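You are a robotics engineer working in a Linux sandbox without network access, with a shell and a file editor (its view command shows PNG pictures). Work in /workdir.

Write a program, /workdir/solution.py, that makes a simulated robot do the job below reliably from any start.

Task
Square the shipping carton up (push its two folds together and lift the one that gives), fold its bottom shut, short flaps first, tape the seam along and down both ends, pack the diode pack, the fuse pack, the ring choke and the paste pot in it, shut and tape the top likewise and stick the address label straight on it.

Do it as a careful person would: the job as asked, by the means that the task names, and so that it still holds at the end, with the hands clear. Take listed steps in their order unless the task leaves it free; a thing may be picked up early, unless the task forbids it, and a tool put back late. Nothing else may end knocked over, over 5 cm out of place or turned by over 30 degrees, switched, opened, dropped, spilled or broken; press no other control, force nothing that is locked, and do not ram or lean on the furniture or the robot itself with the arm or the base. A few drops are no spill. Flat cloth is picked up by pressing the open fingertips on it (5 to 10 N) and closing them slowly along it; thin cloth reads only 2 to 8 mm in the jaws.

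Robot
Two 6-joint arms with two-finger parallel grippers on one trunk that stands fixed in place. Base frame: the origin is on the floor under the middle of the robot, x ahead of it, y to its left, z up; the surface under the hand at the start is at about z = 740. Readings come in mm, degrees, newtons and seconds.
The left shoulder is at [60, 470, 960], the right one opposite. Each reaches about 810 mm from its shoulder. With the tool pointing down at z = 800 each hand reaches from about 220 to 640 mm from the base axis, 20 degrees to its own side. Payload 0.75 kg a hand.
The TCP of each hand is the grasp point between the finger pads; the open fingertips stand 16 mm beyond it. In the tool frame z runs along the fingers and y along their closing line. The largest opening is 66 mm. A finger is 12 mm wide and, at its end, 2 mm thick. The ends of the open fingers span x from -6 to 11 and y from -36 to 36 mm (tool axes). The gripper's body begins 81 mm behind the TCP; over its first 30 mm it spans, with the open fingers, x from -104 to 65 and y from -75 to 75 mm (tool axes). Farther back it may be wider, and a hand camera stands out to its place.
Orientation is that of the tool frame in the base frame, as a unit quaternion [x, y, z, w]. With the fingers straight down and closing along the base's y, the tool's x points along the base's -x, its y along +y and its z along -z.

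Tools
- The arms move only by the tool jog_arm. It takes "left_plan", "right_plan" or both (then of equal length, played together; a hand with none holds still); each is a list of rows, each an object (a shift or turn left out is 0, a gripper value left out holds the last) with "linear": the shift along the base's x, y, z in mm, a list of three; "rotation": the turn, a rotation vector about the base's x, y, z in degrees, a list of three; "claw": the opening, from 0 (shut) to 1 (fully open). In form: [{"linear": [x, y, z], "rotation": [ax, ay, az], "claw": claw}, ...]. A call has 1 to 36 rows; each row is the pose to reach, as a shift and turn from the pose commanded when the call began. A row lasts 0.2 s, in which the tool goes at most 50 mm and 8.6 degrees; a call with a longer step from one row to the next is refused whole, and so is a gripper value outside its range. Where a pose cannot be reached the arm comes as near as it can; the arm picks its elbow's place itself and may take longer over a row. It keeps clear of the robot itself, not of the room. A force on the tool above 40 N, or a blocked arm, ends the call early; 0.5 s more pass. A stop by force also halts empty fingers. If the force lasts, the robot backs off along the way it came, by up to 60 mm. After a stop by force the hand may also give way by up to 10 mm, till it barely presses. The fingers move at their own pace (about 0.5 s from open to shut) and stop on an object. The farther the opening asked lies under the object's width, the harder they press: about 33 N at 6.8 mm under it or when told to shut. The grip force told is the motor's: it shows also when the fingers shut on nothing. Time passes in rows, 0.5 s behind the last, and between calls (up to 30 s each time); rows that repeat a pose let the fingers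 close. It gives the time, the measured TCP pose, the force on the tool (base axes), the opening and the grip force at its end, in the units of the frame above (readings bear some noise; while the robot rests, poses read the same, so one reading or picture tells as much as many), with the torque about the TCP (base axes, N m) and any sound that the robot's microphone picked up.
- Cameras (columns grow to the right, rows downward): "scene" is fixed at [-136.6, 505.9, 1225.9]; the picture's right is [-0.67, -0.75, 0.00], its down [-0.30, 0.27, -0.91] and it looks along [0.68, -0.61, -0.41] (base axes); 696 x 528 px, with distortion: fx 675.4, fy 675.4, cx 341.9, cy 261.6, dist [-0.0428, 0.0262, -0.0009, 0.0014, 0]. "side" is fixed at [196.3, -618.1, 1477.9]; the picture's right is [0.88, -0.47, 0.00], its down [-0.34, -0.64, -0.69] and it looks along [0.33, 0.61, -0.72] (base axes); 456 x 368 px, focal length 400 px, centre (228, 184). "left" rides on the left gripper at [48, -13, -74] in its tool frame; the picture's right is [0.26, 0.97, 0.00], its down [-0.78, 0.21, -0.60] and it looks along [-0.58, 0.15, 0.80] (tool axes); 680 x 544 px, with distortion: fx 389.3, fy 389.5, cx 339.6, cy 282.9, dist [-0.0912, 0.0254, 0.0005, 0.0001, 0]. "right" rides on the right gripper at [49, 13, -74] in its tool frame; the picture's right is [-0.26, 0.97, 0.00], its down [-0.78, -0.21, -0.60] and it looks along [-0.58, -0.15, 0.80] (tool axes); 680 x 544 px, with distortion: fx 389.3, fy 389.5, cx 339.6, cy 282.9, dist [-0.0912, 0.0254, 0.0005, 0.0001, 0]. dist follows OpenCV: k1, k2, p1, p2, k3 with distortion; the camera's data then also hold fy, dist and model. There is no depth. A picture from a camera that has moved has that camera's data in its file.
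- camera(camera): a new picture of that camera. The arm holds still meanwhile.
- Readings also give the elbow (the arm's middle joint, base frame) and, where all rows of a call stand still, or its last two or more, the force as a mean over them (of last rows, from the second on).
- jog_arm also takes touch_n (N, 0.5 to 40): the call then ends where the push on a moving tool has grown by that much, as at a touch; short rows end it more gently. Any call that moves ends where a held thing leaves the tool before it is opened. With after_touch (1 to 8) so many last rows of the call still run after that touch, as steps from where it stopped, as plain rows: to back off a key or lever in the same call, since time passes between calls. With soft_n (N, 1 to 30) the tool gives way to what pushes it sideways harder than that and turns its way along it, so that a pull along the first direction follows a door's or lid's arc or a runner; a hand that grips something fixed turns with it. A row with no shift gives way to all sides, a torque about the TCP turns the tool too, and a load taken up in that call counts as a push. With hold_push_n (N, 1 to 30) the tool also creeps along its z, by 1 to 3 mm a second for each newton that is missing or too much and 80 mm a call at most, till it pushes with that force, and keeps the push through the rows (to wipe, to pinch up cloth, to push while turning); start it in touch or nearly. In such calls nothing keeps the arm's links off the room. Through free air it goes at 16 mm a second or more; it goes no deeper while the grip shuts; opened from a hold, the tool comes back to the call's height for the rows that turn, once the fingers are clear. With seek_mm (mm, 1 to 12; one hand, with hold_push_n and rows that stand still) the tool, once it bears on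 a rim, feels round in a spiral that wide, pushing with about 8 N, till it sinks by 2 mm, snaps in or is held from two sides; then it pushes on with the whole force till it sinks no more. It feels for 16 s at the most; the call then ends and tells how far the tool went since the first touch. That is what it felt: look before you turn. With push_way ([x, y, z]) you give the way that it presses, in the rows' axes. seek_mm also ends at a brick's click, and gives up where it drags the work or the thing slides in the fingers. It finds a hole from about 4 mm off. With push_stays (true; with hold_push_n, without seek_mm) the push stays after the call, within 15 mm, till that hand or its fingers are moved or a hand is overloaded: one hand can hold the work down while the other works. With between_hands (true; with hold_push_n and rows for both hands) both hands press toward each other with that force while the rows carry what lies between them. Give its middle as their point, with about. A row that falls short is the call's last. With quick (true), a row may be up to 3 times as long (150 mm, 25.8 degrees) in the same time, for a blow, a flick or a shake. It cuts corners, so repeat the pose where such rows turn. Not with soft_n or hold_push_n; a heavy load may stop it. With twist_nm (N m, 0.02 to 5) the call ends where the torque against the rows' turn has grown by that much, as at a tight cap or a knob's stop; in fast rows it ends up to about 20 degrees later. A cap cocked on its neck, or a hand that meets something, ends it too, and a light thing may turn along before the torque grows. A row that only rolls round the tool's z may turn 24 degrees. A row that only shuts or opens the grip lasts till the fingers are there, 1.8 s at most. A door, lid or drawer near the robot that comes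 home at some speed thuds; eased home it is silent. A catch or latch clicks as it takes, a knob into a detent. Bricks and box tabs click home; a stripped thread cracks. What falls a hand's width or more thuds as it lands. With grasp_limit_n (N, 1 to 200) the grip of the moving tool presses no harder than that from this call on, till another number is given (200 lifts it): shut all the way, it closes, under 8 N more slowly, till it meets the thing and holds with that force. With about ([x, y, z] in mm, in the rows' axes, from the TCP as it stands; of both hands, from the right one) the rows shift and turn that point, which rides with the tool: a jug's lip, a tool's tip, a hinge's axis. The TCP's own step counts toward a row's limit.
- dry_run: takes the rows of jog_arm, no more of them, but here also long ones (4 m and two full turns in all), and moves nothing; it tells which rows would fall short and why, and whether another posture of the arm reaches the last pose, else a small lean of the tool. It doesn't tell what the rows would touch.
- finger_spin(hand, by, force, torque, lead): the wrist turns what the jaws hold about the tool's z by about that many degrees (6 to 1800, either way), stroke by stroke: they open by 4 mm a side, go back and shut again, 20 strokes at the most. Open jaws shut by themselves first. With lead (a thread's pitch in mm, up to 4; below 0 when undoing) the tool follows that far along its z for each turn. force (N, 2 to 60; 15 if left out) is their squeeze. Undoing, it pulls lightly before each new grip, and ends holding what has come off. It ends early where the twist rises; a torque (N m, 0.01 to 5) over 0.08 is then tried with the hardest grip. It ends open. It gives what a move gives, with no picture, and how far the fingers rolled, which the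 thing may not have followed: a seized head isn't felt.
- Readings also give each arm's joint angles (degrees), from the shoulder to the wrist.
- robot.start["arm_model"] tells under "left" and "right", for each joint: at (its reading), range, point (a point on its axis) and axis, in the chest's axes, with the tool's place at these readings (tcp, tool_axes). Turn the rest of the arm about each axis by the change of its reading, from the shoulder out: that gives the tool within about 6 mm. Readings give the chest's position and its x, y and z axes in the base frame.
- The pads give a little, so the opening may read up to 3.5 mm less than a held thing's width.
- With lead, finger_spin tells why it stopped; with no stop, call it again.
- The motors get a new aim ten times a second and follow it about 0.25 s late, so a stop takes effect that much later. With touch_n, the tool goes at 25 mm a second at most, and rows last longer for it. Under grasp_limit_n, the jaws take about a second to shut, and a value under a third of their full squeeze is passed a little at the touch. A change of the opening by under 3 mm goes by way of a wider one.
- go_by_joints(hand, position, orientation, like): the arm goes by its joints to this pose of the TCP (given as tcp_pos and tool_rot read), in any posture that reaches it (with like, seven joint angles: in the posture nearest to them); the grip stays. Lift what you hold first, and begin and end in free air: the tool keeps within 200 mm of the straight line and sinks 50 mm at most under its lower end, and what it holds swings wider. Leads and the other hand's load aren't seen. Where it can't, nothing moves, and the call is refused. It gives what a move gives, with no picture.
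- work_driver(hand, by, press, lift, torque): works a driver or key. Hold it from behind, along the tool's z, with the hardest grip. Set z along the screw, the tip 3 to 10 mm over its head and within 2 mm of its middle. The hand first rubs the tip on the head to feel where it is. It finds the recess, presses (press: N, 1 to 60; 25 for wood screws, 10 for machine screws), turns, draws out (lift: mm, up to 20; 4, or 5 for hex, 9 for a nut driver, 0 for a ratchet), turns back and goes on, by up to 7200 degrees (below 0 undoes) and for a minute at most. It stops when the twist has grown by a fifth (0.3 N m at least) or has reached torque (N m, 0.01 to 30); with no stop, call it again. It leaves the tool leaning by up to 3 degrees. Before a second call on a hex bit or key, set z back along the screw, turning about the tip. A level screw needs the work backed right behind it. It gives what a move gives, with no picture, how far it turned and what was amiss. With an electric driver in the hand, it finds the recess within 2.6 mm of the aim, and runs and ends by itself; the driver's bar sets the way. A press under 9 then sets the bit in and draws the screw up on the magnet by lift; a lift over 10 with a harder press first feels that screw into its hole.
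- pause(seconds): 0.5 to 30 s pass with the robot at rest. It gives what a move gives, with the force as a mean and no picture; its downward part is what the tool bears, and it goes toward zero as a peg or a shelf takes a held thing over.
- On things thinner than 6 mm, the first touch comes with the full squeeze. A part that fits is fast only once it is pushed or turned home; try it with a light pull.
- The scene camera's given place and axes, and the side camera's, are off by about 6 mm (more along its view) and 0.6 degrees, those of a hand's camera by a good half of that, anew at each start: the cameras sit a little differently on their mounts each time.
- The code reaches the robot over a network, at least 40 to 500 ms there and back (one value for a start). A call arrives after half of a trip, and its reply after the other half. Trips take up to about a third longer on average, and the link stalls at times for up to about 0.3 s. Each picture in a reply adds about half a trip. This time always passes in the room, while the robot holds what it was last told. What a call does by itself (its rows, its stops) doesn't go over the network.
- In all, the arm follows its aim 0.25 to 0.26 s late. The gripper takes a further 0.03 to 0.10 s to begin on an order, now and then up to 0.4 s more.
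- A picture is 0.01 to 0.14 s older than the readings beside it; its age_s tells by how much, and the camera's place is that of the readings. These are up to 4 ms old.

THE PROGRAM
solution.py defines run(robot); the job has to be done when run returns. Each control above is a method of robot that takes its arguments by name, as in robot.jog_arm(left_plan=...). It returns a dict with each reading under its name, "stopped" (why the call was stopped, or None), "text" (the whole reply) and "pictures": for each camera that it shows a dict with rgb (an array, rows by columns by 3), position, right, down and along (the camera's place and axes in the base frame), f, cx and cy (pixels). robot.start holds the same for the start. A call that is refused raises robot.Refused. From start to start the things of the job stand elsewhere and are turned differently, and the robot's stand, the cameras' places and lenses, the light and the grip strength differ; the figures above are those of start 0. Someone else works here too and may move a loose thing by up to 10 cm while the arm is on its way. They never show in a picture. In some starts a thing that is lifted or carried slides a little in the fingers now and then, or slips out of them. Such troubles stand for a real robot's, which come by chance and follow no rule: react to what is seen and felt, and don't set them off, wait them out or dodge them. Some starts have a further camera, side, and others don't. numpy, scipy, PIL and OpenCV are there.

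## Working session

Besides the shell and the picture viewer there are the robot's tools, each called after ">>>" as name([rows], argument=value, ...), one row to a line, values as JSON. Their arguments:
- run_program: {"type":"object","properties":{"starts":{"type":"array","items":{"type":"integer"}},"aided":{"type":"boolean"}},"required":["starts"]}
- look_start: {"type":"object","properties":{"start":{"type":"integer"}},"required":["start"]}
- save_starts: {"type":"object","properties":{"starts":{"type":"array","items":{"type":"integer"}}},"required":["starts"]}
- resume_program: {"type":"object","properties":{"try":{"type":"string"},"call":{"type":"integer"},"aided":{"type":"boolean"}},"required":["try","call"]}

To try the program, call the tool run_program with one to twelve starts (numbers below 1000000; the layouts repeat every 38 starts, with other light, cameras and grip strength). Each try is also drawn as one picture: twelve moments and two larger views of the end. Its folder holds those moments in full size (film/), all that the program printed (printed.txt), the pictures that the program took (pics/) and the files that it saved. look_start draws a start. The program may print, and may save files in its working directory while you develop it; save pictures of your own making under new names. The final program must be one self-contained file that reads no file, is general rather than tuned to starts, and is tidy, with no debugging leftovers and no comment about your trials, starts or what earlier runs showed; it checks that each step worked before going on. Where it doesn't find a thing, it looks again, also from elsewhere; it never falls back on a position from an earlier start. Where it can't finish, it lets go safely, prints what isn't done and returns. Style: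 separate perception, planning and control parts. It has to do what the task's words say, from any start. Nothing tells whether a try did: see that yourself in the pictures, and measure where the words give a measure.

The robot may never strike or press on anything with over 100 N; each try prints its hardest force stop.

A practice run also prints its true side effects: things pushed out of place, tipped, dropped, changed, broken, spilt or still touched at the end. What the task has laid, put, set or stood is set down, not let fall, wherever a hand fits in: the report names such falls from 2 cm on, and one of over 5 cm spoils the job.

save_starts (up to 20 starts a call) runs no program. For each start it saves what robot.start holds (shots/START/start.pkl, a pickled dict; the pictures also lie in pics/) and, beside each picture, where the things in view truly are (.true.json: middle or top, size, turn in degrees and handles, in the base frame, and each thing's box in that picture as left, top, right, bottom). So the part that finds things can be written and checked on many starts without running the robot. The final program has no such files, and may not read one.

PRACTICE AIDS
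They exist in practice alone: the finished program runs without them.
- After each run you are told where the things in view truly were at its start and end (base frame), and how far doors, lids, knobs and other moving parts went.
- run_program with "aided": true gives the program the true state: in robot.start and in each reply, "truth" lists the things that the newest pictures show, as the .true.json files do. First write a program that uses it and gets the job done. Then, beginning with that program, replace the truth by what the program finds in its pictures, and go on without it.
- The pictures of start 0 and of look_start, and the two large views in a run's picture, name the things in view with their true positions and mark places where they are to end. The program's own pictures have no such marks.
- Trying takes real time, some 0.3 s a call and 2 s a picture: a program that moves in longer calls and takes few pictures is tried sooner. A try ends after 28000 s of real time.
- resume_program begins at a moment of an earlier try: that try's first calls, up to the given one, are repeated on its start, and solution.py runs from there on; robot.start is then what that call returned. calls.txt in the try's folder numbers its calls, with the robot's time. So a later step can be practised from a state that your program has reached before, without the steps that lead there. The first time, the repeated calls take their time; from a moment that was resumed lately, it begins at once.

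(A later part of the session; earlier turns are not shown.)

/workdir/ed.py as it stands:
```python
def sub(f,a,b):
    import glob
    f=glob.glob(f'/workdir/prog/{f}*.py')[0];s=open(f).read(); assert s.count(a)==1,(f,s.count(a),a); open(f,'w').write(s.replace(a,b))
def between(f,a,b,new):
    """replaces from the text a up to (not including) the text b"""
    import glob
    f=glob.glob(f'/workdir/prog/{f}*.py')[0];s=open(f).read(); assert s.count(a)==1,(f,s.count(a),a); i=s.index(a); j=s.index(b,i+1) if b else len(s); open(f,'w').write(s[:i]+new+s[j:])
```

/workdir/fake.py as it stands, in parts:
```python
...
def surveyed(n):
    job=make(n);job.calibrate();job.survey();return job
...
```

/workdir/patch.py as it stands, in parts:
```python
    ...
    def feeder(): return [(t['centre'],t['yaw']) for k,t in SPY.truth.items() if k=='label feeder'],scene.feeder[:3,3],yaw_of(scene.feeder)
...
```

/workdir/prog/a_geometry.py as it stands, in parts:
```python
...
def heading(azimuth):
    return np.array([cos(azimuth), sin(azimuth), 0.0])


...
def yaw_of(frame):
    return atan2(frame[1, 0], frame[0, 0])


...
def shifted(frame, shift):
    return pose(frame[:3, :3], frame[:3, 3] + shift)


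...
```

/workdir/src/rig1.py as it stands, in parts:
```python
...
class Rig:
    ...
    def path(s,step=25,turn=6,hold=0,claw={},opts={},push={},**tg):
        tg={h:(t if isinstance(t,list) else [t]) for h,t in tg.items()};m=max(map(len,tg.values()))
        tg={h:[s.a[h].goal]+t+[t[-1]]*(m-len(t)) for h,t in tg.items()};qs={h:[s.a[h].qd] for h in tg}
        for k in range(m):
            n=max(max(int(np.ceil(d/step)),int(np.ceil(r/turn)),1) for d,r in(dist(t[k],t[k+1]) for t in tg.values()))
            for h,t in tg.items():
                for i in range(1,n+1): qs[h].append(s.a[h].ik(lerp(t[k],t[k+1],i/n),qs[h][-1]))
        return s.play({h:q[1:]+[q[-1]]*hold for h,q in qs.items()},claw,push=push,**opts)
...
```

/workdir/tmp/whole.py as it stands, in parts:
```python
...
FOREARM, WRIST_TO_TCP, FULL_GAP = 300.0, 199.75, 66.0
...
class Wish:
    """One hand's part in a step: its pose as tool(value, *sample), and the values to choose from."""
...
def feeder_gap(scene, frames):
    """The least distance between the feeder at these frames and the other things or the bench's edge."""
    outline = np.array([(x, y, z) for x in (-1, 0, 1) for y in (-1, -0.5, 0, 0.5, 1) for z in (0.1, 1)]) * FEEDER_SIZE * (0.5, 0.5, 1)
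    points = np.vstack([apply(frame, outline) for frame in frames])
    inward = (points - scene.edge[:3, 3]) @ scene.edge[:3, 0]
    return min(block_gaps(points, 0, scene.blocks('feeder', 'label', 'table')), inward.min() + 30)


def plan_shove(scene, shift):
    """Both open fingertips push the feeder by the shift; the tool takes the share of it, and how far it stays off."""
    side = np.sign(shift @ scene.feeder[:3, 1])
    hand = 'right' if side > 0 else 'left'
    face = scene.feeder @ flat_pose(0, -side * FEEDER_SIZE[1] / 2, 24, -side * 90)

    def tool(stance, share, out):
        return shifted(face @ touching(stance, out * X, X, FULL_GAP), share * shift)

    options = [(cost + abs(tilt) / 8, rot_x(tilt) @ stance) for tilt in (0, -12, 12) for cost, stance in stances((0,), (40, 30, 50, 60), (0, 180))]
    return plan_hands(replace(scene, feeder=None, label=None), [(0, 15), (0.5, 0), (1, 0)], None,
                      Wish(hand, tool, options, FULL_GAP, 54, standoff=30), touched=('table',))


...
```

```bash
cd /workdir && cat prog/b_models.py prog/e_control.py
```

```text
from a_geometry import *


# ======================================================================================
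# Models of the robot and the things. A block is a frame and its three half sizes.
# ======================================================================================

CORNERS = np.array(list(itertools.product((-1, 1), repeat=3)), float)
MOUNT = {'left': pose(axes_from((-0.5763, 0.1522, 0.803), np.array((0.2565, 0.9666, 0))), (48.4, -12.8, -73.9)),
         'right': pose(axes_from((-0.5763, -0.1522, 0.803), np.array((-0.2565, 0.9666, 0))), (48.4, 12.8, -73.9))}
NO_BALLS = np.zeros((0, 4))


def block(frame, low, high):
    low, high = np.asarray(low, float), np.asarray(high, float)
    return frame @ pose(None, (low + high) / 2), np.abs(high - low) / 2


def corners(solid):
    return apply(solid[0], CORNERS * solid[1])


def balls_in(low, high, radius):
    """Rows of x, y, z and radius that fill a box."""
    axes = [np.linspace(a + radius, b - radius, int(np.ceil((b - a - 2 * radius) / (1.25 * radius))) + 1)
            if b - a > 2 * radius else [(a + b) / 2] for a, b in zip(low, high)]
    centres = np.stack(np.meshgrid(*axes), -1).reshape(-1, 3)
    return np.column_stack([centres, np.full(len(centres), radius)])


def moved_balls(frame, balls):
    return np.column_stack([apply(frame, balls[:, :3]), balls[:, 3]])


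@functools.cache
def finger_balls(gap):
    slices = ((13, -3, 9, 4), (6, -4, 10, 6), (-2, -6, 11, 9), (-12, -9, 14, 13), (-25, -14, 18, 18),
              (-42, -18, 22, 22), (-64, -25, 29, 27))
    return np.vstack([balls_in((low, side * (gap + thick) / 2, z), (high, side * (gap + thick) / 2, z), max(thick / 2, 3))
                      for z, low, high, thick in slices for side in (-1, 1)])


def wedge_depth(width, gap):
    """How far behind their tips the tapering fingers, at that opening, fill a slot of that width."""
    return np.interp((width - gap) / 2, (2, 8, 16, 22), (0, 16, 36, 56))


@functools.cache
def body_balls(hand):
    camera = 13 * SIDE[hand]
    return np.vstack([balls_in((-24, -78, -97), (24, 78, -97), 17), balls_in((-5, 0, -215), (-5, 0, -100), 36),
                      balls_in((33, camera - 21, -86), (66, camera + 21, -86), 16),
                      balls_in((25, camera, -105), (55, camera, -105), 14),
                      balls_in((-108, -27, -117), (-35, 27, -117), 22)])


def arm_balls(hand, joints, tool_balls):
    """Centres and radii of the tool's balls, then of the forearm's, for a posture or a stack of them."""
    rotations, elbow, wrist = links(hand, joints)
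    tcp = wrist + WRIST_TO_TCP * rotations[5][..., 2]
    share = np.linspace(0, 1, 8)[:, None]
    forearm = elbow[..., None, :] * (1 - share) + wrist[..., None, :] * share
    tool = tcp[..., None, :] + tool_balls[:, :3] @ np.swapaxes(rotations[5], -1, -2)
    return np.concatenate([tool, forearm], -2), np.append(tool_balls[:, 3], (62, 55, 45, 40, 40, 40, 38, 40))


LENGTH, WIDTH, HEIGHT, FLAP, BOARD = 200.0, 140.0, 91.0, 70.0, 3.5
SHORT_HINGE, LONG_HINGE = 42.0, 45.5
OUTER = np.array([LENGTH + 2 * BOARD, WIDTH + 2 * BOARD, HEIGHT + 2 * BOARD]) / 2
UPRIGHT, SHUT, FLAT = (0, 0, 0, 0), (90, 90, 90, 90), 2.0
LYING = pose(rot_x(90), (0, 0, OUTER[1]))


@dataclass(frozen=True)
class Carton:
    """The frame lies in the middle of the squared carton, x along the seam, z toward the flaps in work.

    skew is the angle between the walls. up and down hold the flaps' angles from straight out,
    for the walls at +x, -x, +y and -y.
    """
    frame: np.ndarray
    skew: float = 90.0
    up: tuple = UPRIGHT
    down: tuple = UPRIGHT

    def walls(self):
        """For each wall: a frame on its inner face with x outward, its half length and its hinges' height."""
        slant = WIDTH * heading(self.skew)
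        base = np.array([0, -WIDTH / 2, 0])
        places = ((base + X * LENGTH / 2 + slant / 2, self.skew - 90), (base - X * LENGTH / 2 + slant / 2, self.skew + 90),
                  (base + slant, 90), (base, -90))
        return [(self.frame @ flat_pose(*middle, yaw), half, hinge) for (middle, yaw), half, hinge in
                zip(places, (WIDTH / 2, WIDTH / 2, LENGTH / 2, LENGTH / 2), (SHORT_HINGE,) * 2 + (LONG_HINGE,) * 2)]

    def blocks(self):
        return [(self.frame @ frame, half) for frame, half in carton_blocks(self.skew, self.up, self.down)]

    def boards(self):
        solids = []
        for (wall, half, hinge), up, down in zip(self.walls(), self.up, self.down):
            solids.append(block(wall, (0, -half, -hinge), (BOARD, half, hinge)))
            for end, angle in ((1, up), (-1, down)):
                flap = wall @ pose(rot_y(-end * angle), (0, 0, end * hinge))
                solids.append(block(flap, (0, 1.5 - half, 0), (BOARD, half - 1.5, end * FLAP)))
        return solids

    def flap(self, index, angle):
        """A frame on the hinge of an up flap at that angle: x out of its outer face, z toward its edge."""
        wall, _, hinge = self.walls()[index]
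        return wall @ pose(rot_y(-angle), (0, 0, hinge))

    def points(self):
        """Points spread over the boards."""
        spread = np.array([(0, y, z) for y in np.linspace(-1, 1, 7) for z in (-1, -0.33, 0.33, 1)])
        return np.vstack([apply(frame, spread * half) for frame, half in self.blocks()])

    @property
    def middle(self):
        return apply(self.frame, WIDTH / 2 * (heading(self.skew) - Y))

    @property
    def standing(self):
        return self.frame[2, 2] > 0.5

    @property
    def lying(self):
        return self.frame[2, 1] > 0.5

    @property
    def pinchable(self):
        return self.skew > 45 and self.frame[2, 2] > -0.5 and max(self.up[2:]) < 15

    @property
    def top(self):
        return self.frame[2, 3] + OUTER[2]

    @property
    def loose(self):
        """Whether the walls can still swing, with no flap folded between them."""
        return max(self.up + self.down) < 45

    def covers(self, point):
        return (np.abs(apply(inverse(self.frame), point)[:2]) < OUTER[:2]).all()

    def at(self, frame):
        return replace(self, frame=frame)

    def skewed(self, skew):
        """The same carton with its walls swung; one that lies keeps its lowest wall, any other its middle."""
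        carton = replace(self, skew=float(np.clip(skew, FLAT, 135)))
        return carton if self.lying else carton.at(shifted(self.frame, self.middle - carton.middle))

    def moved(self, shift, swing):
        """The same carton, turned about the vertical through its middle and shifted."""
        return self.at(pose(rot_z(swing), self.middle + shift) @ shifted(self.frame, -self.middle))

    def on(self, table):
        """The same carton, raised or lowered to rest on the table."""
        return self.at(shifted(self.frame, Z * (table - min(corners(solid)[:, 2].min() for solid in self.blocks()))))

    def footing(self):
        """For a carton that lies on its wall: a frame under that wall's middle, x toward the right fold, z up."""
        return self.frame @ inverse(LYING)


@functools.lru_cache(200)
def carton_blocks(skew, up, down):
    return Carton(WORLD, skew, up, down).boards()


def flat_carton(middle):
    return Carton(middle @ pose(None, (-WIDTH / 2, 0, 0)) @ LYING, FLAT)


# The tape gun's frame lies in its roller: x from the handle to the nose, z along the roller.
GUN_HALF = 29.0
GUN_WEIGHT, GUN_MIDDLE = 5.0, np.array([-113, 43, 0.0])
GUN_BLOCKS = (((-162, 4, -29), (-52, 114, 29)), ((-296, 20, -29), (-160, 44, 20)), ((-60, -14, -29), (14, 40, 35)))
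GUN_BALLS = np.vstack([balls_in((-296, 21, -14), (-160, 43, 14), 13), balls_in((-60, -12, -29), (12, 12, 40), 12),
                       balls_in((-50, 12, -29), (-8, 30, 29), 9),
                       [(-107 + 36 * cos(a), 59 + 36 * sin(a), z, 20) for a in range(0, 360, 30) for z in (-9, 9)]])
ROLLER = 12.5

FEEDER_SIZE = np.array([118, 120, 75.0])
LABEL_SIZE = np.array([114, 76.0])
TRAY_SIZE = np.array([210, 170, 12.0])
TRAY_FLOOR = 5.0
GOODS = {'diode pack': np.array([80, 45, 28.0]), 'fuse pack': np.array([60, 40, 30.0]),
         'ring choke': np.array([46, 46, 22.0]), 'paste pot': np.array([46, 46, 30.0])}
ROUND = ('ring choke', 'paste pot')


def standing(frame, size):
    """The block of a thing whose frame lies in the middle of its foot."""
    return block(frame, size * (-0.5, -0.5, 0), size * (0.5, 0.5, 1))


def load_balls(name, grip):
    """The balls, in the tool's frame, of a thing that is held at the pose grip in its own frame."""
    if name == 'label':
        return np.array([(0, 0, 30, 45.0), (0, -45, 50, 45)])
    size = GOODS.get(name)
    return moved_balls(inverse(grip), GUN_BALLS if size is None else balls_in(size * (-0.5, -0.5, 0), size * (0.5, 0.5, 1), 10))


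@dataclass
class Scene:
    """What is known of the room. Until a part of it is seen, a generous block stands for it."""
    table: float = 741.0
    edge: np.ndarray = field(default_factory=lambda: flat_pose(280, -475, 741, 0))
    card: list = field(default_factory=lambda: [block(WORLD, (630, -600, 740), (900, 500, 1020))])
    carton: Carton = None
    gun: np.ndarray = None
    feeder: np.ndarray = None
    label: np.ndarray = None
    tray: np.ndarray = None
    goods: dict = field(default_factory=dict)

    def solids(self):
        found = {'table': [block(self.edge, (0, -600, -100), (900, 1500, 0))], 'card': self.card,
                 'stand': [block(WORLD, (-300, -700, 600), (170, 700, 835))]
                 + [block(pose(None, place), (-55, -55, -130), (55, 55, 25)) for place in SHOULDER.values()]}
        if self.carton is not None:
            found['carton'] = self.carton.blocks()
        if self.gun is not None:
            found['gun'] = [block(self.gun, *extent) for extent in GUN_BLOCKS]
        if self.feeder is not None:
            found['feeder'] = [standing(self.feeder, FEEDER_SIZE)]
        if self.label is not None:
            found['label'] = [standing(self.label, np.append(LABEL_SIZE, 2))]
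        if self.tray is not None:
            found['tray'] = [standing(self.tray, TRAY_SIZE)]
        found.update({name: [standing(frame, GOODS[name])] for name, frame in self.goods.items()})
        if self.feeder is None or self.carton is None:
            found['unseen'] = [block(WORLD, (240, -800, 740), (900, 500, self.table + 90))]
        return found

    def floor_at(self, point):
        on_tray = (np.abs(apply(inverse(self.tray), point)[:2]) < TRAY_SIZE[:2] / 2).all()
        return self.table + TRAY_FLOOR * on_tray

    def take(self, name):
        """The thing is in a hand now."""
        if name in GOODS:
            self.goods.pop(name, None)
        else:
            setattr(self, name, None)

    def lose(self, name, frame):
        """The thing has left the hand at that frame, and lies about there."""
        below = flat_pose(*frame[:2, 3], self.floor_at(frame[:3, 3]) + GUN_HALF * (name == 'gun'), atan2(-frame[0, 1], frame[1, 1]))
        if name in GOODS:
            self.goods[name] = below
        else:
            setattr(self, name, below)

    def only(self, *names):
        return [solid for name in names for solid in self.solids()[name]]

    def blocks(self, *spared):
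        return [solid for name, solids in self.solids().items() if name not in spared for solid in solids]
from c_perception import *
from d_stages import *


# ======================================================================================
# Control: soft joints, so each aim is offset by sag, friction and the push that is wanted
# ======================================================================================

SAG = np.array([0, 0.13, 0.12, 0.7, 0.3, 0])        # degrees for each N m of the arm's own weight
LAG = np.array([0.12, 0.7, 0.42, 0.15, 0.2, 0.1])   # degrees by which friction holds a joint back
GIVE = np.array([0.7, 0.13, 0.12, 0.7, 0.3, 6])     # degrees for each N m from outside
ROWS_A_CALL, ROW_LIMIT = 36, (48, 8.3)


class Stopped(Trouble):
    """The robot ended a move early."""


def own_weight(hand, joints):
    """The torques that gravity puts on the joints."""
    points, axes, tcp = joint_axes(hand, joints)
    middles = ((points[1] + points[2]) / 2, (points[2] + points[3]) / 2, points[3] + 70 * unit(tcp - points[3]))
    torques = np.zeros(6)
    for middle, mass, carriers in zip(middles, (0.8, 0.9, 0.8), (2, 3, 6)):
        moments = np.cross(middle - points[:carriers], -9.81e-3 * mass * Z)
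        torques[:carriers] += (axes[:carriers] * moments).sum(1)
    return torques


def wrench(force=(0, 0, 0), moment=(0, 0, 0)):
    return np.append(force, moment).astype(float)


class Arm:
    """One arm's calibration, readings and aim. Joint angles are true ones: readings plus offsets."""

    def __init__(self, hand, reply):
        self.hand = hand
        self.offsets, self.mount, self.tint = np.zeros(6), MOUNT[hand], None
        self.release()
        self.read(reply)
        self.opening = self.gap
        self.let_be()

    def read(self, reply):
        """Takes the readings in; the pose, which is told more finely, refines the joint angles."""
        hand = self.hand
        joints = np.delete(np.array(reply[hand + '_joint angles'], float), 2)
        tool = forward(hand, joints)
        rotation = Rotation.from_quat(reply[hand + '_tool_rot']).as_matrix() @ tool[:3, :3].T
        error = np.append((reply[hand + '_tcp_pos'] - tool[:3, 3]) / 1000, np.radians(to_rotvec(rotation)))
        motion = jacobian(hand, joints)
        weighted = motion.T * np.repeat((5.0, 0.35), 3) ** 2
        self.readings = joints + np.degrees(np.linalg.solve(weighted @ motion + np.eye(6), weighted @ error))
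        self.gap = reply[hand + '_finger_gap']
        self.force, self.moment = np.array(reply[hand + '_ft_force']), np.array(reply[hand + '_moment'])

    @property
    def joints(self):
        return self.readings + self.offsets

    @property
    def tool(self):
        return forward(self.hand, self.joints)

    @property
    def goal(self):
        return forward(self.hand, self.target)

    @property
    def camera(self):
        return self.tool @ self.mount

    def tool_balls(self, gap=None):
        return np.vstack([finger_balls(round(self.opening if gap is None else gap)), self.load, body_balls(self.hand)])

    def balls(self):
        return arm_balls(self.hand, self.target, self.tool_balls())

    def aim(self, joints, slack, push):
        """The pose to command so that the arm rests in this posture and pushes as wanted."""
        joints = joints - self.offsets
        return forward(self.hand, joints - SAG * own_weight(self.hand, joints) + LAG * slack
                       + GIVE * (jacobian(self.hand, joints).T @ push))

    def let_be(self):
        """Takes the place where the arm is as its aim, as the robot does after a stop."""
        self.target, self.slack, self.push = self.joints, np.zeros(6), wrench()
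        self.command = self.aim(self.joints, self.slack, self.push)

    def ease(self):
        """Makes the place where the arm is its goal, so that with the next move it pushes no more."""
        with_gun = self.held and self.held[0] == 'gun'
        self.target, self.push = self.joints, gun_wrench(self.tool, 0 * Z) if with_gun else wrench()

    def observe(self, gain):
        """Corrects the idea of the commanded pose by where the free arm has come to rest."""
        self.command = blend(self.command, self.aim(self.joints, self.slack, self.push), gain)

    def hold(self, name, grip):
        self.held, self.load = (name, grip), load_balls(name, grip)

    def release(self):
        self.held, self.load = None, NO_BALLS

    def recalibrate(self, offsets, mount, tint):
        self.target = self.target + offsets - self.offsets
        self.offsets, self.mount, self.tint = offsets, mount, tint


def holds(arm):
    """Whether the jaws stand as far apart as the held thing is thick; a label is too thin to tell."""
    name = arm.held[0]
    return name == 'label' or arm.gap > (GOODS[name][2] - 8 if name in GOODS else 9)


def playable(steps, commands):
    """The hands' steps, each ending in its aim, with more put in where an aim lies too far from the last."""
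    finer, last = {hand: [] for hand in steps}, commands
    for row in zip(*steps.values()):
        aims = {hand: step[-1] for hand, step in zip(steps, row)}
        parts = int(max((np.array(apart(last[hand], aims[hand])) / ROW_LIMIT).max() for hand in steps)) + 1
        for hand, step in zip(steps, row):
            finer[hand] += [(*step[:-1], blend(last[hand], aims[hand], (k + 1) / parts)) for k in range(parts)]
        last = aims
    return finer


class Rig:
    """Both arms and the cameras."""

    def __init__(self, robot, scene):
        self.robot, self.scene = robot, scene
        self.arms = {hand: Arm(hand, robot.start) for hand in HANDS}
        self.heard = ''
        self.rng = np.random.default_rng(0)

    def __getitem__(self, hand):
        return self.arms[hand]

    def take(self, reply):
        if 'left_tcp_pos' in reply:
            for arm in self.arms.values():
                arm.read(reply)
        self.heard += ''.join(line for line in reply['text'].splitlines() if line.startswith('heard'))
        return reply

    def play(self, rows, gaps=None, pushes=None):
        """Plays postures for one or both hands, while the pushes go over to the new ones."""
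        gaps, pushes = gaps or {}, pushes or {}
        count = max(map(len, rows.values()))
        steps = {}
        for hand, way in rows.items():
            arm = self[hand]
            arm.opening = gaps.get(hand, arm.opening)
            last, slack, steps[hand] = arm.target, arm.slack, []
            wanted = np.append(pushes.get(hand, arm.push), np.zeros(3))[:6]
            for joints, push in zip(list(way) + [way[-1]] * (count - len(way)), np.linspace(arm.push, wanted, count + 1)[1:]):
                slack, last = np.clip(slack + (joints - last) / 0.12, -1, 1), joints
                steps[hand].append((joints, slack, push, arm.aim(joints, slack, push)))
        steps = playable(steps, {hand: self[hand].command for hand in rows})
        for first in range(0, max(map(len, steps.values())), ROWS_A_CALL):
            plans = {}
            for hand in rows:
                arm, part = self[hand], steps[hand][first:first + ROWS_A_CALL]
                claw = {'claw': min(gaps[hand] / FULL_GAP, 1.0)} if hand in gaps else {}
                plans[hand + '_plan'] = [dict(linear=(aim[:3, 3] - arm.command[:3, 3]).tolist(), **claw,
                                              rotation=to_rotvec(aim[:3, :3] @ arm.command[:3, :3].T).tolist())
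                                         for *_, aim in part]
            reply = self.take(self.robot.jog_arm(**plans))
            for hand in rows:
                arm = self[hand]
                arm.target, arm.slack, arm.push, arm.command = steps[hand][first:first + ROWS_A_CALL][-1]
            if reply['stopped'] or 'out of reach' in reply['text']:
                for hand in HANDS if reply['stopped'] else rows:
                    self[hand].let_be()
                raise Stopped(reply['stopped'] or 'out of reach')

    def move(self, step=20, turning=6, hold=0, gaps=None, pushes=None, **goals):
        """Straight moves through a pose or a list of poses for each hand, in step with each other."""
        goals = {hand: way if isinstance(way, list) else [way] for hand, way in goals.items()}
        legs = max(map(len, goals.values()))
        goals = {hand: [self[hand].goal] + way + way[-1:] * (legs - len(way)) for hand, way in goals.items()}
        tools = {hand: [] for hand in goals}
        for leg in range(legs):
            spans = np.array([apart(way[leg], way[leg + 1]) for way in goals.values()]) / (step, turning)
            count = max(int(np.ceil(spans.max() - 0.01)), 1)
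            for hand, way in goals.items():
                tools[hand] += [blend(way[leg], way[leg + 1], k / count) for k in range(1, count + 1)]
        rows = {hand: postures(hand, way + way[-1:] * hold) for hand, way in tools.items()}
        for hand, way in rows.items():
            if not np.abs(np.diff(np.vstack([self[hand].target, way]), axis=0)).max() < 90:
                raise Trouble(f'the {hand} arm cannot follow a straight way')
        self.play(rows, gaps, pushes)

    def stay(self, rows, gaps=None, pushes=None):
        """Changes openings or pushes on the spot."""
        self.play({hand: [self[hand].target] * rows for hand in {*(gaps or ()), *(pushes or ())}}, gaps, pushes)

    def travel(self, hand, goal, gap=None, spared=(), hold=0):
        """Goes through free air to a pose or a posture."""
        arm = self[hand]
        goal = np.asarray(goal, float) if np.ndim(goal) == 1 else postures(hand, goal)
        if not np.isfinite(goal).all():
            raise Trouble(f'a pose is out of the {hand} arm\'s reach')
        balls = arm.tool_balls(None if gap is None else max(gap, arm.opening))
        way = free_way(hand, arm.target, goal, balls, self.scene.blocks(*spared), self[OTHER[hand]].balls(), self.rng)
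        self.play({hand: joint_rows(hand, way) + [goal] * hold}, None if gap is None else {hand: gap})
        arm.observe(0.4)

    def settle(self, *hands, within=1.5, tries=3):
        """Brings free hands closer to their goals."""
        for _ in range(tries):
            rows = {}
            for hand in hands:
                arm = self[hand]
                distance, angle = apart(arm.tool, arm.goal)
                if distance > within or angle > 0.8:
                    arm.observe(1)
                    rows[hand], arm.target = [arm.target] * 2, arm.joints
            if not rows:
                return
            self.play(rows)

    def feel_down(self, *hands):
        """Lowers the hands until something holds each of them back."""
        for _ in range(7):
            sinking = [hand for hand in hands if (self[hand].tool - self[hand].goal)[2, 3] < 3.5]
            if not sinking:
                return
            self.move(step=3, hold=2, **{hand: shifted(self[hand].goal, -4 * Z) for hand in sinking})
        raise Trouble('the fingertips do not meet the bench')

    def wait(self, seconds):
        self.take(self.robot.pause(seconds=seconds))

    def picture(self, hand):
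        picture = self.take(self.robot.camera(camera=hand))['pictures'][hand]
        balls = [np.column_stack(arm_balls(arm.hand, arm.joints, arm.tool_balls(arm.gap))) for arm in self.arms.values()]
        view = View(hand, picture, self[hand].readings, self[hand].camera, np.vstack(balls))
        view.seen &= view.covered(np.vstack([moved_balls(arm.tool, arm.load) for arm in self.arms.values()])) == 0
        return view if self[hand].tint is None else view.balance(self[hand].tint)
```

```bash
cd /workdir && cat fake.py && cat build.py dev.py && cat tmp/bf.py
```

```text
"""Offline stand-in for the robot: the arms simply go where they are told."""
import sys,pickle,time,traceback,os
os.system('cd /workdir; cp solution.py tmp/keep.py; python build.py final; cp tmp/keep.py solution.py') if __name__=='__main__' and 'nobuild' not in os.environ else 0
G={};exec(compile(open('/workdir/tmp/whole.py').read(),'/workdir/tmp/whole.py','exec'),G);globals().update({k:v for k,v in G.items() if k!='__name__'})
np.set_printoptions(precision=1,suppress=True,linewidth=200)
LAY=pickle.load(open('/workdir/tmp/layouts.pkl','rb'))
class Fake:
    class Refused(Exception): pass
    def __init__(s,n): s.start=pickle.load(open(f'/workdir/shots/{n}/start.pkl','rb'))
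COUNT=dict(calls=0,rows=0,pics=0);VERBOSE='v' in os.environ
def play(self,rows,gaps=None,pushes=None):
    n=max(map(len,rows.values()));COUNT['calls']+=(n+35)//36;COUNT['rows']+=n
    for h,w in rows.items():
        a=self[h];w=np.array(w);m=joint_margin(w).min()
        if m<-3: print('   margin',h,round(m),w[joint_margin(w).argmin()].round(),[f.name for f in traceback.extract_stack()[-5:-2]])
        tools=[a.aim(q,0,np.zeros(6)) for q in np.vstack([a.target,w])]
        d=np.max([apart(p,q) for p,q in zip(tools,tools[1:])],axis=0)
        if d[0]>48 or d[1]>8.3: print('   step',h,d,[f.name for f in traceback.extract_stack()[-5:-2]])
        a.target=w[-1];a.readings=w[-1]-a.offsets
        if gaps and h in gaps: a.opening=gaps[h];a.gap=gaps[h] or (22 if a.held and a.held[0]=='gun' else 40)
    self.heard+='rip'
def picture(self,c): COUNT['pics']+=1
def feel_down(self,*hands): self.move(**{h:shifted(self[h].goal,-6*Z) for h in hands})
Rig.play=play;Rig.picture=picture;Rig.wait=lambda s,t:None;Rig.feel_down=feel_down
def truth(n):
    T=LAY[n];F={}
    def fr(k,z,dy=0): return flat_pose(*T[k]['centre'][:2],z,T[k]['yaw']+dy)
    F['flat carton']=fr('c',740)@pose(None,(70,0,0))
    F['label']=fr('address label',815,90) if 'address label' in T else fr('label feeder',815,90)@pose(None,(-26,0,0)) if 'label feeder' in T else flat_pose(344,214,815,0)
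    have=[k for k in GOODS if k in T]
    off={'diode pack':(-42,38),'fuse pack':(55,38),'ring choke':(-45,-38),'paste pot':(50,-38)}
    F['tray']=fr('goods tray',740) if 'goods tray' in T else fr(have[0],740)@pose(None,(*(-np.array(off[have[0]])),0)) if have else flat_pose(560,200,740,-83)
    for k in GOODS: F[k]=fr(k,745) if k in T else F['tray']@pose(None,(*off[k],5))
    if 'red tape gun' in T: F['gun']=fr('red tape gun',769)@pose(None,(142.6,-47.5,0))
    else: F['gun']=flat_pose(480,min(flat_carton(F['flat carton']).points()[:,1].min()-95,-440),769,8)@pose(None,(142.6,-47.5,0))
    F['card']=[block(flat_pose(*(np.array(T['carton leaflet']['centre'][:2])-(96,0) if 'carton leaflet' in T else (680,-110)),740,0)@pose(rot_y(30)),(0,-225,-20),(40,225,305))]
    F['edge']=flat_pose({5:330,9:230,15:230,24:230,27:230,36:230,37:230,4:230}.get(n,280),-200,740,0)
    return F
def make(n):
    F=truth(n);job=Job(Fake(n))
    def cal(): job.scene.card=F['card']
    job.calibrate=cal
    def find(self,name,near,hands,reach=130,swing=180,rise=0,distance=340,wanted=2,views=()):
        views=[];first=job.scene.carton is None
        for (side,far),hand in zip(VIEWPOINTS,itertools.cycle(hands)):
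            views+=self.look(hand,apply(near,LOOKS[name].centre),side,66,distance*far)
            if len(views)>=wanted: return (F[name] if first else near),views
        raise Trouble('cannot look at '+name)
    Eyes.find=find
    G['locate']=lambda views,name,near,*a:(F[name] if job.scene.carton is None else near,1)
    G['locate_carton']=lambda views,c,*a:(c,1 if views else -1)
    G['roller_force']=lambda *a:6.4;G['find_edge']=lambda *a:F['edge'];G['giving_way']=lambda v,m:m;G['share_of']=lambda *a:1
    for k in dir(Eyes):
        if k.startswith('confirm'): setattr(Eyes,k,lambda *a,**k:COUNT.update(pics=COUNT['pics']+1))
    return job
def surveyed(n):
    job=make(n);job.calibrate();job.survey();return job
def rich(x):
    if isinstance(x,tuple) and len(x)==3 and isinstance(x[0],str) and x[0]=='@':
        o=object.__new__(G[x[1]]); vars(o).update({k:rich(v) for k,v in x[2].items()}); return o
    if isinstance(x,dict): return {k:rich(v) for k,v in x.items()}
    if isinstance(x,list): return [rich(v) for v in x]
    return x
def resumed(run,n,k):
    job=make(n%38);was=rich(pickle.load(open(f'/workdir/runs/{run:03d}_start{n}/states.pkl','rb'))[k][1]);vars(job.scene).update(vars(was.scene))
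    for h in HANDS: vars(job.rig[h]).update(vars(was.rig[h]))
    vars(job.eyes).update(vars(was.eyes)); vars(job).update({k:v for k,v in vars(was).items() if k not in('rig','scene','eyes')});return job
def gaps(job,h):
    a=job.rig[h];c,r=arm_balls(h,a.target,a.tool_balls());o=job.rig[OTHER[h]].balls()
    return a.target.round(),{k:round(float(block_gaps(c,r,v))) for k,v in job.scene.solids().items() if block_gaps(c,r,v)<40},round(float(ball_gaps(c,r,*o)))
def where(c): return f'({c.middle[0]:.0f},{c.middle[1]:.0f},{yaw_of(c.frame):.0f})' if c is not None else ''
if __name__=='__main__':
    for k in ('drag','draw','carry'):
        def w(self,goal,f=getattr(Job,k),k=k):
            LOG.append(k+where(goal));return f(self,goal)
        setattr(Job,k,w)
    for n in map(int,sys.argv[1:]):
        job=make(n);t0=time.process_time();LOG=[]
        for k in COUNT: COUNT[k]=0
        for k,(name,stage) in enumerate(job.stages()):
            t=time.process_time()
            try: stage()
            except Exception as e:
                print(n,'FAIL',k,name,LOG,traceback.format_exc(limit=-3) if not isinstance(e,Trouble) or VERBOSE else (e,[f.name for f in traceback.extract_tb(e.__traceback__)[1:]]));pickle.dump(G['vars'](job.scene) if 0 else 0,open('/dev/null','wb'));break
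            LOG.append(f'[{k}:{time.process_time()-t:.0f}s]')
        else: print(n,'ok',' '.join(LOG),COUNT,f'{time.process_time()-t0:.0f}s')
"""build.py [final] | [key=value ...]: writes solution.py; the dev form loads dev.py with those settings."""
import glob,re,sys
parts=[re.sub(r'^(from [a-z]_\w+ import \*\n)+\s*','',open(p).read()) for p in sorted(glob.glob('/workdir/prog/[a-z]_*.py'))]
code='\n\n'.join(parts)
open('/workdir/tmp/whole.py','w').write(code)
if sys.argv[1:]!=['final']:
    code+=f"\n\nSETTINGS = dict({', '.join(sys.argv[1:])})\n"+open('/workdir/dev.py').read()
open('/workdir/solution.py','w').write(code)
import sys, pickle, glob, time, traceback, os
np.set_printoptions(precision=1, suppress=True, linewidth=200)
class Spy:
    """counts calls, keeps pictures and truth"""
    def __init__(s, robot): s.r=robot; s.start=robot.start; s.Refused=robot.Refused; s.n=0; s.truth={}; s.last=robot.start; s.note(robot.start)
    def note(s, rep):
        s.fresh={t['name'].replace('shipping carton','c'):t for t in rep.get('truth') or []}; s.truth.update(s.fresh); s.last=rep
    def __getattr__(s, name):
        def call(**kw):
            rep=getattr(s.r,name)(**kw); s.n+=1; s.note(rep)
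            extra=[l for l in rep['text'].split('\n') if not l.startswith(('stops so far','t:','left_','right_','chest','left joints','right joints'))]
            if extra and name!='camera' and extra!=['heard: rip']: print(s.n,'!!',extra)
            return rep
        return call
SHOTS=[]; SPY=None; STAGE=['']; TRACE=open('trace.txt','w',buffering=1) if 'runs' in os.getcwd() else None
def callers(): return '>'.join(f.name for f in traceback.extract_stack() if f.name not in('run','attempt','<module>','callers','picture','play','call','<listcomp>') and 'solution' in f.filename)
_init=View.__init__
def init(self,hand,picture,readings,frame,arms):
    _init(self,hand,picture,readings,frame,arms)
    p=dict(picture); p['jpg']=cv2.imencode('.png',p.pop('rgb'))[1]
    SHOTS.append(dict(n=SPY.n,stage=STAGE[0],cam=hand,pic=p,frame=frame,arms=arms,readings=readings,truth=dict(SPY.truth),fresh=list(SPY.fresh),tag=callers(),scene=pickle.dumps(plain(JOB.scene)),tint=JOB.rig[hand].tint))
View.__init__=init
_play=Rig.play
def play(self,rows,gaps=None,pushes=None):
    try: _play(self,rows,gaps,pushes)
    finally:
        if TRACE: print(SPY.n,f"t{SPY.last.get('t',0):.0f}",callers(),state(*rows),tr(),things(),file=TRACE)
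        if any(k in callers() for k in SETTINGS.get('snap',())) and 'settle' not in callers(): snap()
def snap():
    for cam in SETTINGS.get('cams',('side',)):
        try: cv2.imwrite(f'snap_{SPY.n:03d}_{cam}.png',SPY.camera(camera=cam)['pictures'][cam]['rgb'][...,::-1])
        except SPY.Refused: pass
def things():
    out=''
    for a in JOB.rig.arms.values():
        name=a.held[0] if a.held else 'gun' if a.hand=='right' and 'gun' in callers() else None
        t=SPY.fresh.get({'gun':'red tape gun','label':'address label'}.get(name,name))
        if t: out+=f" {name}:{np.array(t['centre'],int)}y{t['yaw']:.0f}t{t['tilt']} intool{apply(inverse(a.tool),t['centre']).round().astype(int)}"+(f" M{(a.moment@a.tool[:3,:3])[2]:.2f}" if name=='gun' else '')
    return out+(''.join(' '+l for l in SPY.last['text'].splitlines() if l.startswith('heard')))
Rig.play=play
def plain(x):
    if isinstance(x,(Arm,Rig,Scene,Job,Carton,Eyes)): return ('@',type(x).__name__,{k:plain(v) for k,v in vars(x).items() if k!='robot' and not(k in('scene','rig') and isinstance(x,(Rig,Eyes)))})
    if isinstance(x,dict): return {k:plain(v) for k,v in x.items()}
    if isinstance(x,tuple) and x and isinstance(x[0],Carton): return [plain(v) for v in x]
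    return x
def rich(x):
    if isinstance(x,tuple) and len(x)==3 and isinstance(x[0],str) and x[0]=='@':
        o=object.__new__(globals()[x[1]]); vars(o).update({k:rich(v) for k,v in x[2].items()}); return o
    if isinstance(x,dict): return {k:rich(v) for k,v in x.items()}
    if isinstance(x,list): return [rich(v) for v in x]
    return x
_trouble=Trouble.__init__
def _t(self,*a): _trouble(self,*a); self.where=f'{SPY.n if SPY else 0} {callers()}'
Trouble.__init__=_t
Trouble.__str__=lambda self: f'TROUBLE {self.args[0].args[0] if isinstance(self.args[0],Trouble) else self.args[0]} @ {self.where}'
def tr():
    T=SPY.fresh if SPY else {}
    c=T.get('c')
    return ' '.join(f"{''.join(w[0] for w in k.split()[1:])}={t['now']:.0f}" for k,t in sorted(T.items()) if 'now' in t and abs(t['now'])>1.4 and abs(t['now']-90)>3.5 and (k not in('c back wall','c right wall') or 'c left wall' not in T))+(f" c{np.array(c['centre'],int)}y{c['yaw']:.0f}t{c['tilt']}" if c else '')
def state(*hands):
    g=JOB.rig
    return ' '.join(f'|{h[0]} {apply(g[h].tool,FINGERTIP).round().astype(int)} e{(g[h].tool-g[h].goal)[:3,3].round().astype(int)} F{g[h].force.round().astype(int)} g{g[h].gap:.1f}/{SPY.last.get(h+"_grip_force",0):.0f}' for h in hands).replace('[ ','[').replace('  ',' ')
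def dbg(tag, *hands): print(SPY.n if SPY else '',tag,state(*hands),tr())
def mine():
    c=JOB.scene.carton
    return '' if c is None else f"mine{apply(c.frame,(0,-WIDTH/2-1.75,0)).round().astype(int)}y{yaw_of(c.frame):.0f} sk{c.skew:.0f} up{np.array(c.up,int)}"
_see=Eyes.see_carton
def see(self,*a,**k):
    was=mine(); v=_see(self,*a,**k); print(SPY.n,'  see',was,'->',mine(),'| true',tr()); return v
Eyes.see_carton=see
for _k in ('drag','draw','carry'):
    def _w(self,goal,*a,_f=getattr(Job,_k),_k=_k,**k):
        print(SPY.n,'  '+_k,goal.middle[:2].round(),round(yaw_of(goal.frame))); return _f(self,goal,*a,**k)
    setattr(Job,_k,_w)
TRIES=SETTINGS.get('tries',TRIES)
if os.path.exists('/workdir/patch.py'): exec(open('/workdir/patch.py').read())
def run(robot):
    global SPY, JOB
    sys.stdout=open('out.txt','w',buffering=1); SPY=Spy(robot); JOB=job=Job(SPY); first=0; states={}; t0=time.time()
    if 'resume' in SETTINGS:
        r,first=SETTINGS['resume']; n=os.getcwd().split('start')[-1]; states=pickle.load(open(f'/workdir/runs/{r:03d}_start{n}/states.pkl','rb'))
        SPY.n,was,SPY.truth=states[first]; was=rich(was); vars(job.scene).update(vars(was.scene))
        for h in HANDS: vars(job.rig[h]).update(vars(was.rig[h]))
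        vars(job.eyes).update(vars(was.eyes)); vars(job).update({k:v for k,v in vars(was).items() if k not in('rig','scene','eyes')}); job.rig.rng=was.rig.rng; job.rig.take(robot.start)
    try:
        for k,(name,stage) in list(enumerate(job.stages()))[first:SETTINGS.get('until',99)]:
            if k not in SETTINGS.get('only',range(99)): continue
            states[k]=pickle.loads(pickle.dumps((SPY.n,plain(job),SPY.truth))); STAGE[0]=k; print(f"== {k} {name} call {SPY.n} t{SPY.last.get('t',0):.0f} real {time.time()-t0:.0f}")
            try: job.attempt(stage) if not SETTINGS.get('once') else stage()
            except Trouble as e:
                if k not in SETTINGS.get('goon',()): raise
                print(SPY.n,'SKIPPED',repr(e)); job.give_up()
            states[k+1]=pickle.loads(pickle.dumps((SPY.n,plain(job),SPY.truth)))
            pickle.dump(states,open('states.pkl','wb'))
    except Exception as e: print(SPY.n,'FAILED',(repr(e),[f.name for f in traceback.extract_tb(e.__traceback__)[1:]]) if isinstance(e,Trouble) else traceback.format_exc(limit=-4))
    print(f"== end call {SPY.n} t{SPY.last.get('t',0):.0f} real {time.time()-t0:.0f} cpu {time.process_time():.0f}")
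    pickle.dump(states,open('states.pkl','wb')); pickle.dump(SHOTS,open('shots.pkl','wb'))
import sys,os;sys.path.insert(0,'/workdir');os.environ['nobuild']='1'
from fake import *
base=flat_carton(flat_pose(70,0,0,0))
print(base.footing().round()) if 0 else 0
sweep=[b for k in (21,30,40,50,62,75,90,105,120,135) for b in replace(base,skew=k).blocks()]
table=[block(WORLD,(-500,-500,-100),(500,500,0))]
PINS=[]
for side in (-1,1):
  for along in (75,40,5,-30):
    for az in (100,115,130,145,160):
      for lean in (20,30,38,45,52,60,68):
        for roll in ROLLS:
            t=touching(leaning(side*az,lean,roll),np.array([along,side*107,BOARD]),Z)
            B=moved_balls(t,body_balls('left'));F=moved_balls(t,finger_balls(0));F=F[F[:,2]>14]
            g=min(block_gaps(B[:,:3],B[:,3],sweep+table),block_gaps(F[:,:3],F[:,3],sweep)+8)
            if g>3: PINS.append((t,g,(side,along,az,lean,roll)))
print(len(PINS),{k:sorted({p[2][i] for p in PINS}) for i,k in enumerate('side along az lean roll'.split())})
T=np.array([p[0] for p in PINS]);GG=np.array([p[1] for p in PINS])
for n in map(int,sys.argv[1:]):
    job=surveyed(n);s=job.scene;c=s.carton;t0=time.time();rows=[]
    R=Reach('left',s.blocks('carton','table'))
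    for x in range(340,600,20):
        for y in range(-320,-40,20):
            for yaw in range(-140,-20,10):
                t=c.moved(np.array([x,y,c.middle[2]])-c.middle,yaw-yaw_of(c.frame))
                cl=clearance(s,[replace(t,skew=k) for k in (FLAT,60,90,135)])
                if cl[0]<0: continue
                o=plan_opening(s,t).score
                b,k=-99,0
                if cl.min()>-4:
                    W=t.footing()@T; ok=np.flatnonzero(joint_margin(postures('left',W))>0)
                    if len(ok): m=np.minimum(R.margins(W[ok,None]),GG[ok]);k=ok[m.argmax()];b=m.max()
                rows.append((x,y,yaw,cl[:2].min(),cl.min(),o,b,*PINS[k][2]))
    A=np.array(rows).round().astype(int);print('==',n,len(rows),f'{time.time()-t0:.0f}s  x y yaw clflat cl135 open pin')
    for nm,cols in (('all',[4,5,6]),('open',[3,5]),('bend',[4,6])):
        v=A[:,cols].min(1);print(' ',nm,(v>0).sum(),*[A[i].tolist() if nm!='open' else A[i,:7].tolist() for i in np.argsort(-v)[:2]])
```

```bash
cd /workdir && python build.py final && cat > tmp/t1.py <<'E'
import sys,os;sys.path.insert(0,'/workdir');os.environ['nobuild']='1'
from fake import *
for n in map(int,sys.argv[1:]):
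    job=surveyed(n);s=job.scene
    print(n,'feeder',s.feeder[:3,3],round(yaw_of(s.feeder)),'tray',s.tray[:3,3],round(yaw_of(s.tray)),'carton',s.carton.middle,round(yaw_of(s.carton.frame)),'edge',s.edge[0,3])
    for L in (230-s.feeder[1,3],60):
        sh=L*heading(yaw_of(s.feeder)+90)
        print('  ',sh,[round(feeder_gap(s,[shifted(s.feeder,k*sh)])) for k in (0,.25,.5,1)],round(plan_shove(s,sh).score))
E
python tmp/t1.py 5 6 11 13 15 16 22 24; grep -n "def touching" -A14 prog/a_geometry.py; grep -n "def leaning" -A8 prog/a_geometry.py
```

```text
5 feeder [417.9  89.7 740. ] 6 tray [611. 149. 740.] -86 carton [ 475.8 -230.9  745.9] -112 edge 330.0
   [-14.7 139.5   0. ] [51, 49, 46, 38] -21
   [-6.3 59.7  0. ] [51, 51, 50, 47] -20
6 feeder [378.5  95.  740. ] 11 tray [571. 119. 740.] -95 carton [ 521.3 -202.2  745.9] -103 edge 280.0
   [-25.8 132.6   0. ] [31, 41, 46, 33] -21
   [-11.4  58.9   0. ] [31, 36, 40, 48] -24
11 feeder [455.9 138.3 740. ] -6 tray [641. 250. 740.] 98 carton [ 459.7 -120.3  745.9] -82 edge 280.0
   [ 9.6 91.2  0. ] [16, 37, 31, 20] -25
   [ 6.3 59.7  0. ] [16, 30, 35, 28] -31
13 feeder [374.7  84.  740. ] 18 tray [598. 132. 740.] 165 carton [ 524.3 -259.9  745.9] -93 edge 280.0
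   [-45.1 138.8   0. ] [35, 37, 28, 5] -20
   [-18.5  57.1   0. ] [35, 35, 35, 32] -24
15 feeder [355.9  -8.6 740. ] -17 tray [580. 103. 740.] -160 carton [ 404.7 -276.6  745.9] -96 edge 230.0
   [ 69.8 228.2   0. ] [21, 25, -5, -5] -23
   [17.5 57.4  0. ] [21, 36, 43, 24] -24
16 feeder [390.  50. 740.] 0 tray [602. 118. 740.] 15 carton [ 473.1 -261.7  745.9] -110 edge 280.0
   [  0. 180.   0.] [45, 33, 30, 30] -25
   [ 0. 60.  0.] [45, 41, 37, 30] -24
22 feeder [373.5  98.  740. ] -11 tray [570. 115. 740.] -90 carton [ 439.7 -198.2  745.9] -106 edge 280.0
   [ 25.2 129.5   0. ] [42, 36, 30, 28] -25
   [11.4 58.9  0. ] [42, 39, 36, 31] -24
24 feeder [382.9  58.2 740. ] 23 tray [589. 133. 740.] 175 carton [ 442.1 -231.9  745.9] -104 edge 230.0
   [-67.1 158.2   0. ] [28, 34, 54, 38] -21
   [-23.4  55.2   0. ] [28, 28, 28, 42] -24
207:def touching(rotation, point, normal, gap=0.0):
208-    """Tool pose whose foremost fingertip corner lies in the face through point with that normal."""
209-    local = rotation.T @ normal
210-    lead = 5 * abs(local[0]) + (gap / 2 + 2) * abs(local[1])
211-    return with_tip_at(rotation, point + lead * normal)
94:def leaning(azimuth, lean, roll):
95-    """Tool axes: fingers down, the wrist leaning toward the azimuth; at roll 0 the camera is below."""
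96-    return rot_z(azimuth) @ rot_y(lean) @ np.diag([1.0, -1.0, -1.0]) @ rot_z(roll)
97-
98-
99-def pose(rotation=None, position=(0, 0, 0)):
100-    matrix = np.eye(4)
101-    if rotation is not None:
102-        matrix[:3, :3] = rotation
```

```bash
cd /workdir && python - <<'E'
from ed import *
sub('d_s',"""replace(scene, feeder=None, label=None), [(0, 15), (0.5, 0), (1, 0)], None,
                      Wish(hand, tool, options, FULL_GAP, 54, standoff=30), touched=('table',))""","""replace(scene, feeder=shifted(scene.feeder, shift), label=None), [(0, 15), (0.5, 0), (1, 0)], None,
                      Wish(hand, tool, options, FULL_GAP, 54, standoff=30), touched=('table', 'feeder'))""")
E
python build.py final; python tmp/t1.py 5 6 11 13 15 16 22 24
```

```text
5 feeder [417.9  89.7 740. ] 6 tray [611. 149. 740.] -86 carton [ 475.8 -230.9  745.9] -112 edge 330.0
   [-14.7 139.5   0. ] [51, 49, 46, 38] -14
   [-6.3 59.7  0. ] [51, 51, 50, 47] 9
6 feeder [378.5  95.  740. ] 11 tray [571. 119. 740.] -95 carton [ 521.3 -202.2  745.9] -103 edge 280.0
   [-25.8 132.6   0. ] [31, 41, 46, 33] 0
   [-11.4  58.9   0. ] [31, 36, 40, 48] 11
11 feeder [455.9 138.3 740. ] -6 tray [641. 250. 740.] 98 carton [ 459.7 -120.3  745.9] -82 edge 280.0
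   [ 9.6 91.2  0. ] [16, 37, 31, 20] -18
   [ 6.3 59.7  0. ] [16, 30, 35, 28] 0
13 feeder [374.7  84.  740. ] 18 tray [598. 132. 740.] 165 carton [ 524.3 -259.9  745.9] -93 edge 280.0
   [-45.1 138.8   0. ] [35, 37, 28, 5] 0
   [-18.5  57.1   0. ] [35, 35, 35, 32] 11
15 feeder [355.9  -8.6 740. ] -17 tray [580. 103. 740.] -160 carton [ 404.7 -276.6  745.9] -96 edge 230.0
   [ 69.8 228.2   0. ] [21, 25, -5, -5] 1
   [17.5 57.4  0. ] [21, 36, 43, 24] 8
16 feeder [390.  50. 740.] 0 tray [602. 118. 740.] 15 carton [ 473.1 -261.7  745.9] -110 edge 280.0
   [  0. 180.   0.] [45, 33, 30, 30] 0
   [ 0. 60.  0.] [45, 41, 37, 30] 16
22 feeder [373.5  98.  740. ] -11 tray [570. 115. 740.] -90 carton [ 439.7 -198.2  745.9] -106 edge 280.0
   [ 25.2 129.5   0. ] [42, 36, 30, 28] 1
   [11.4 58.9  0. ] [42, 39, 36, 31] 10
24 feeder [382.9  58.2 740. ] 23 tray [589. 133. 740.] 175 carton [ 442.1 -231.9  745.9] -104 edge 230.0
   [-67.1 158.2   0. ] [28, 34, 54, 38] 0
   [-23.4  55.2   0. ] [28, 28, 28, 42] 11
```

```bash
cd /workdir && python build.py until=3 once=1
```

```text
(no output)
```

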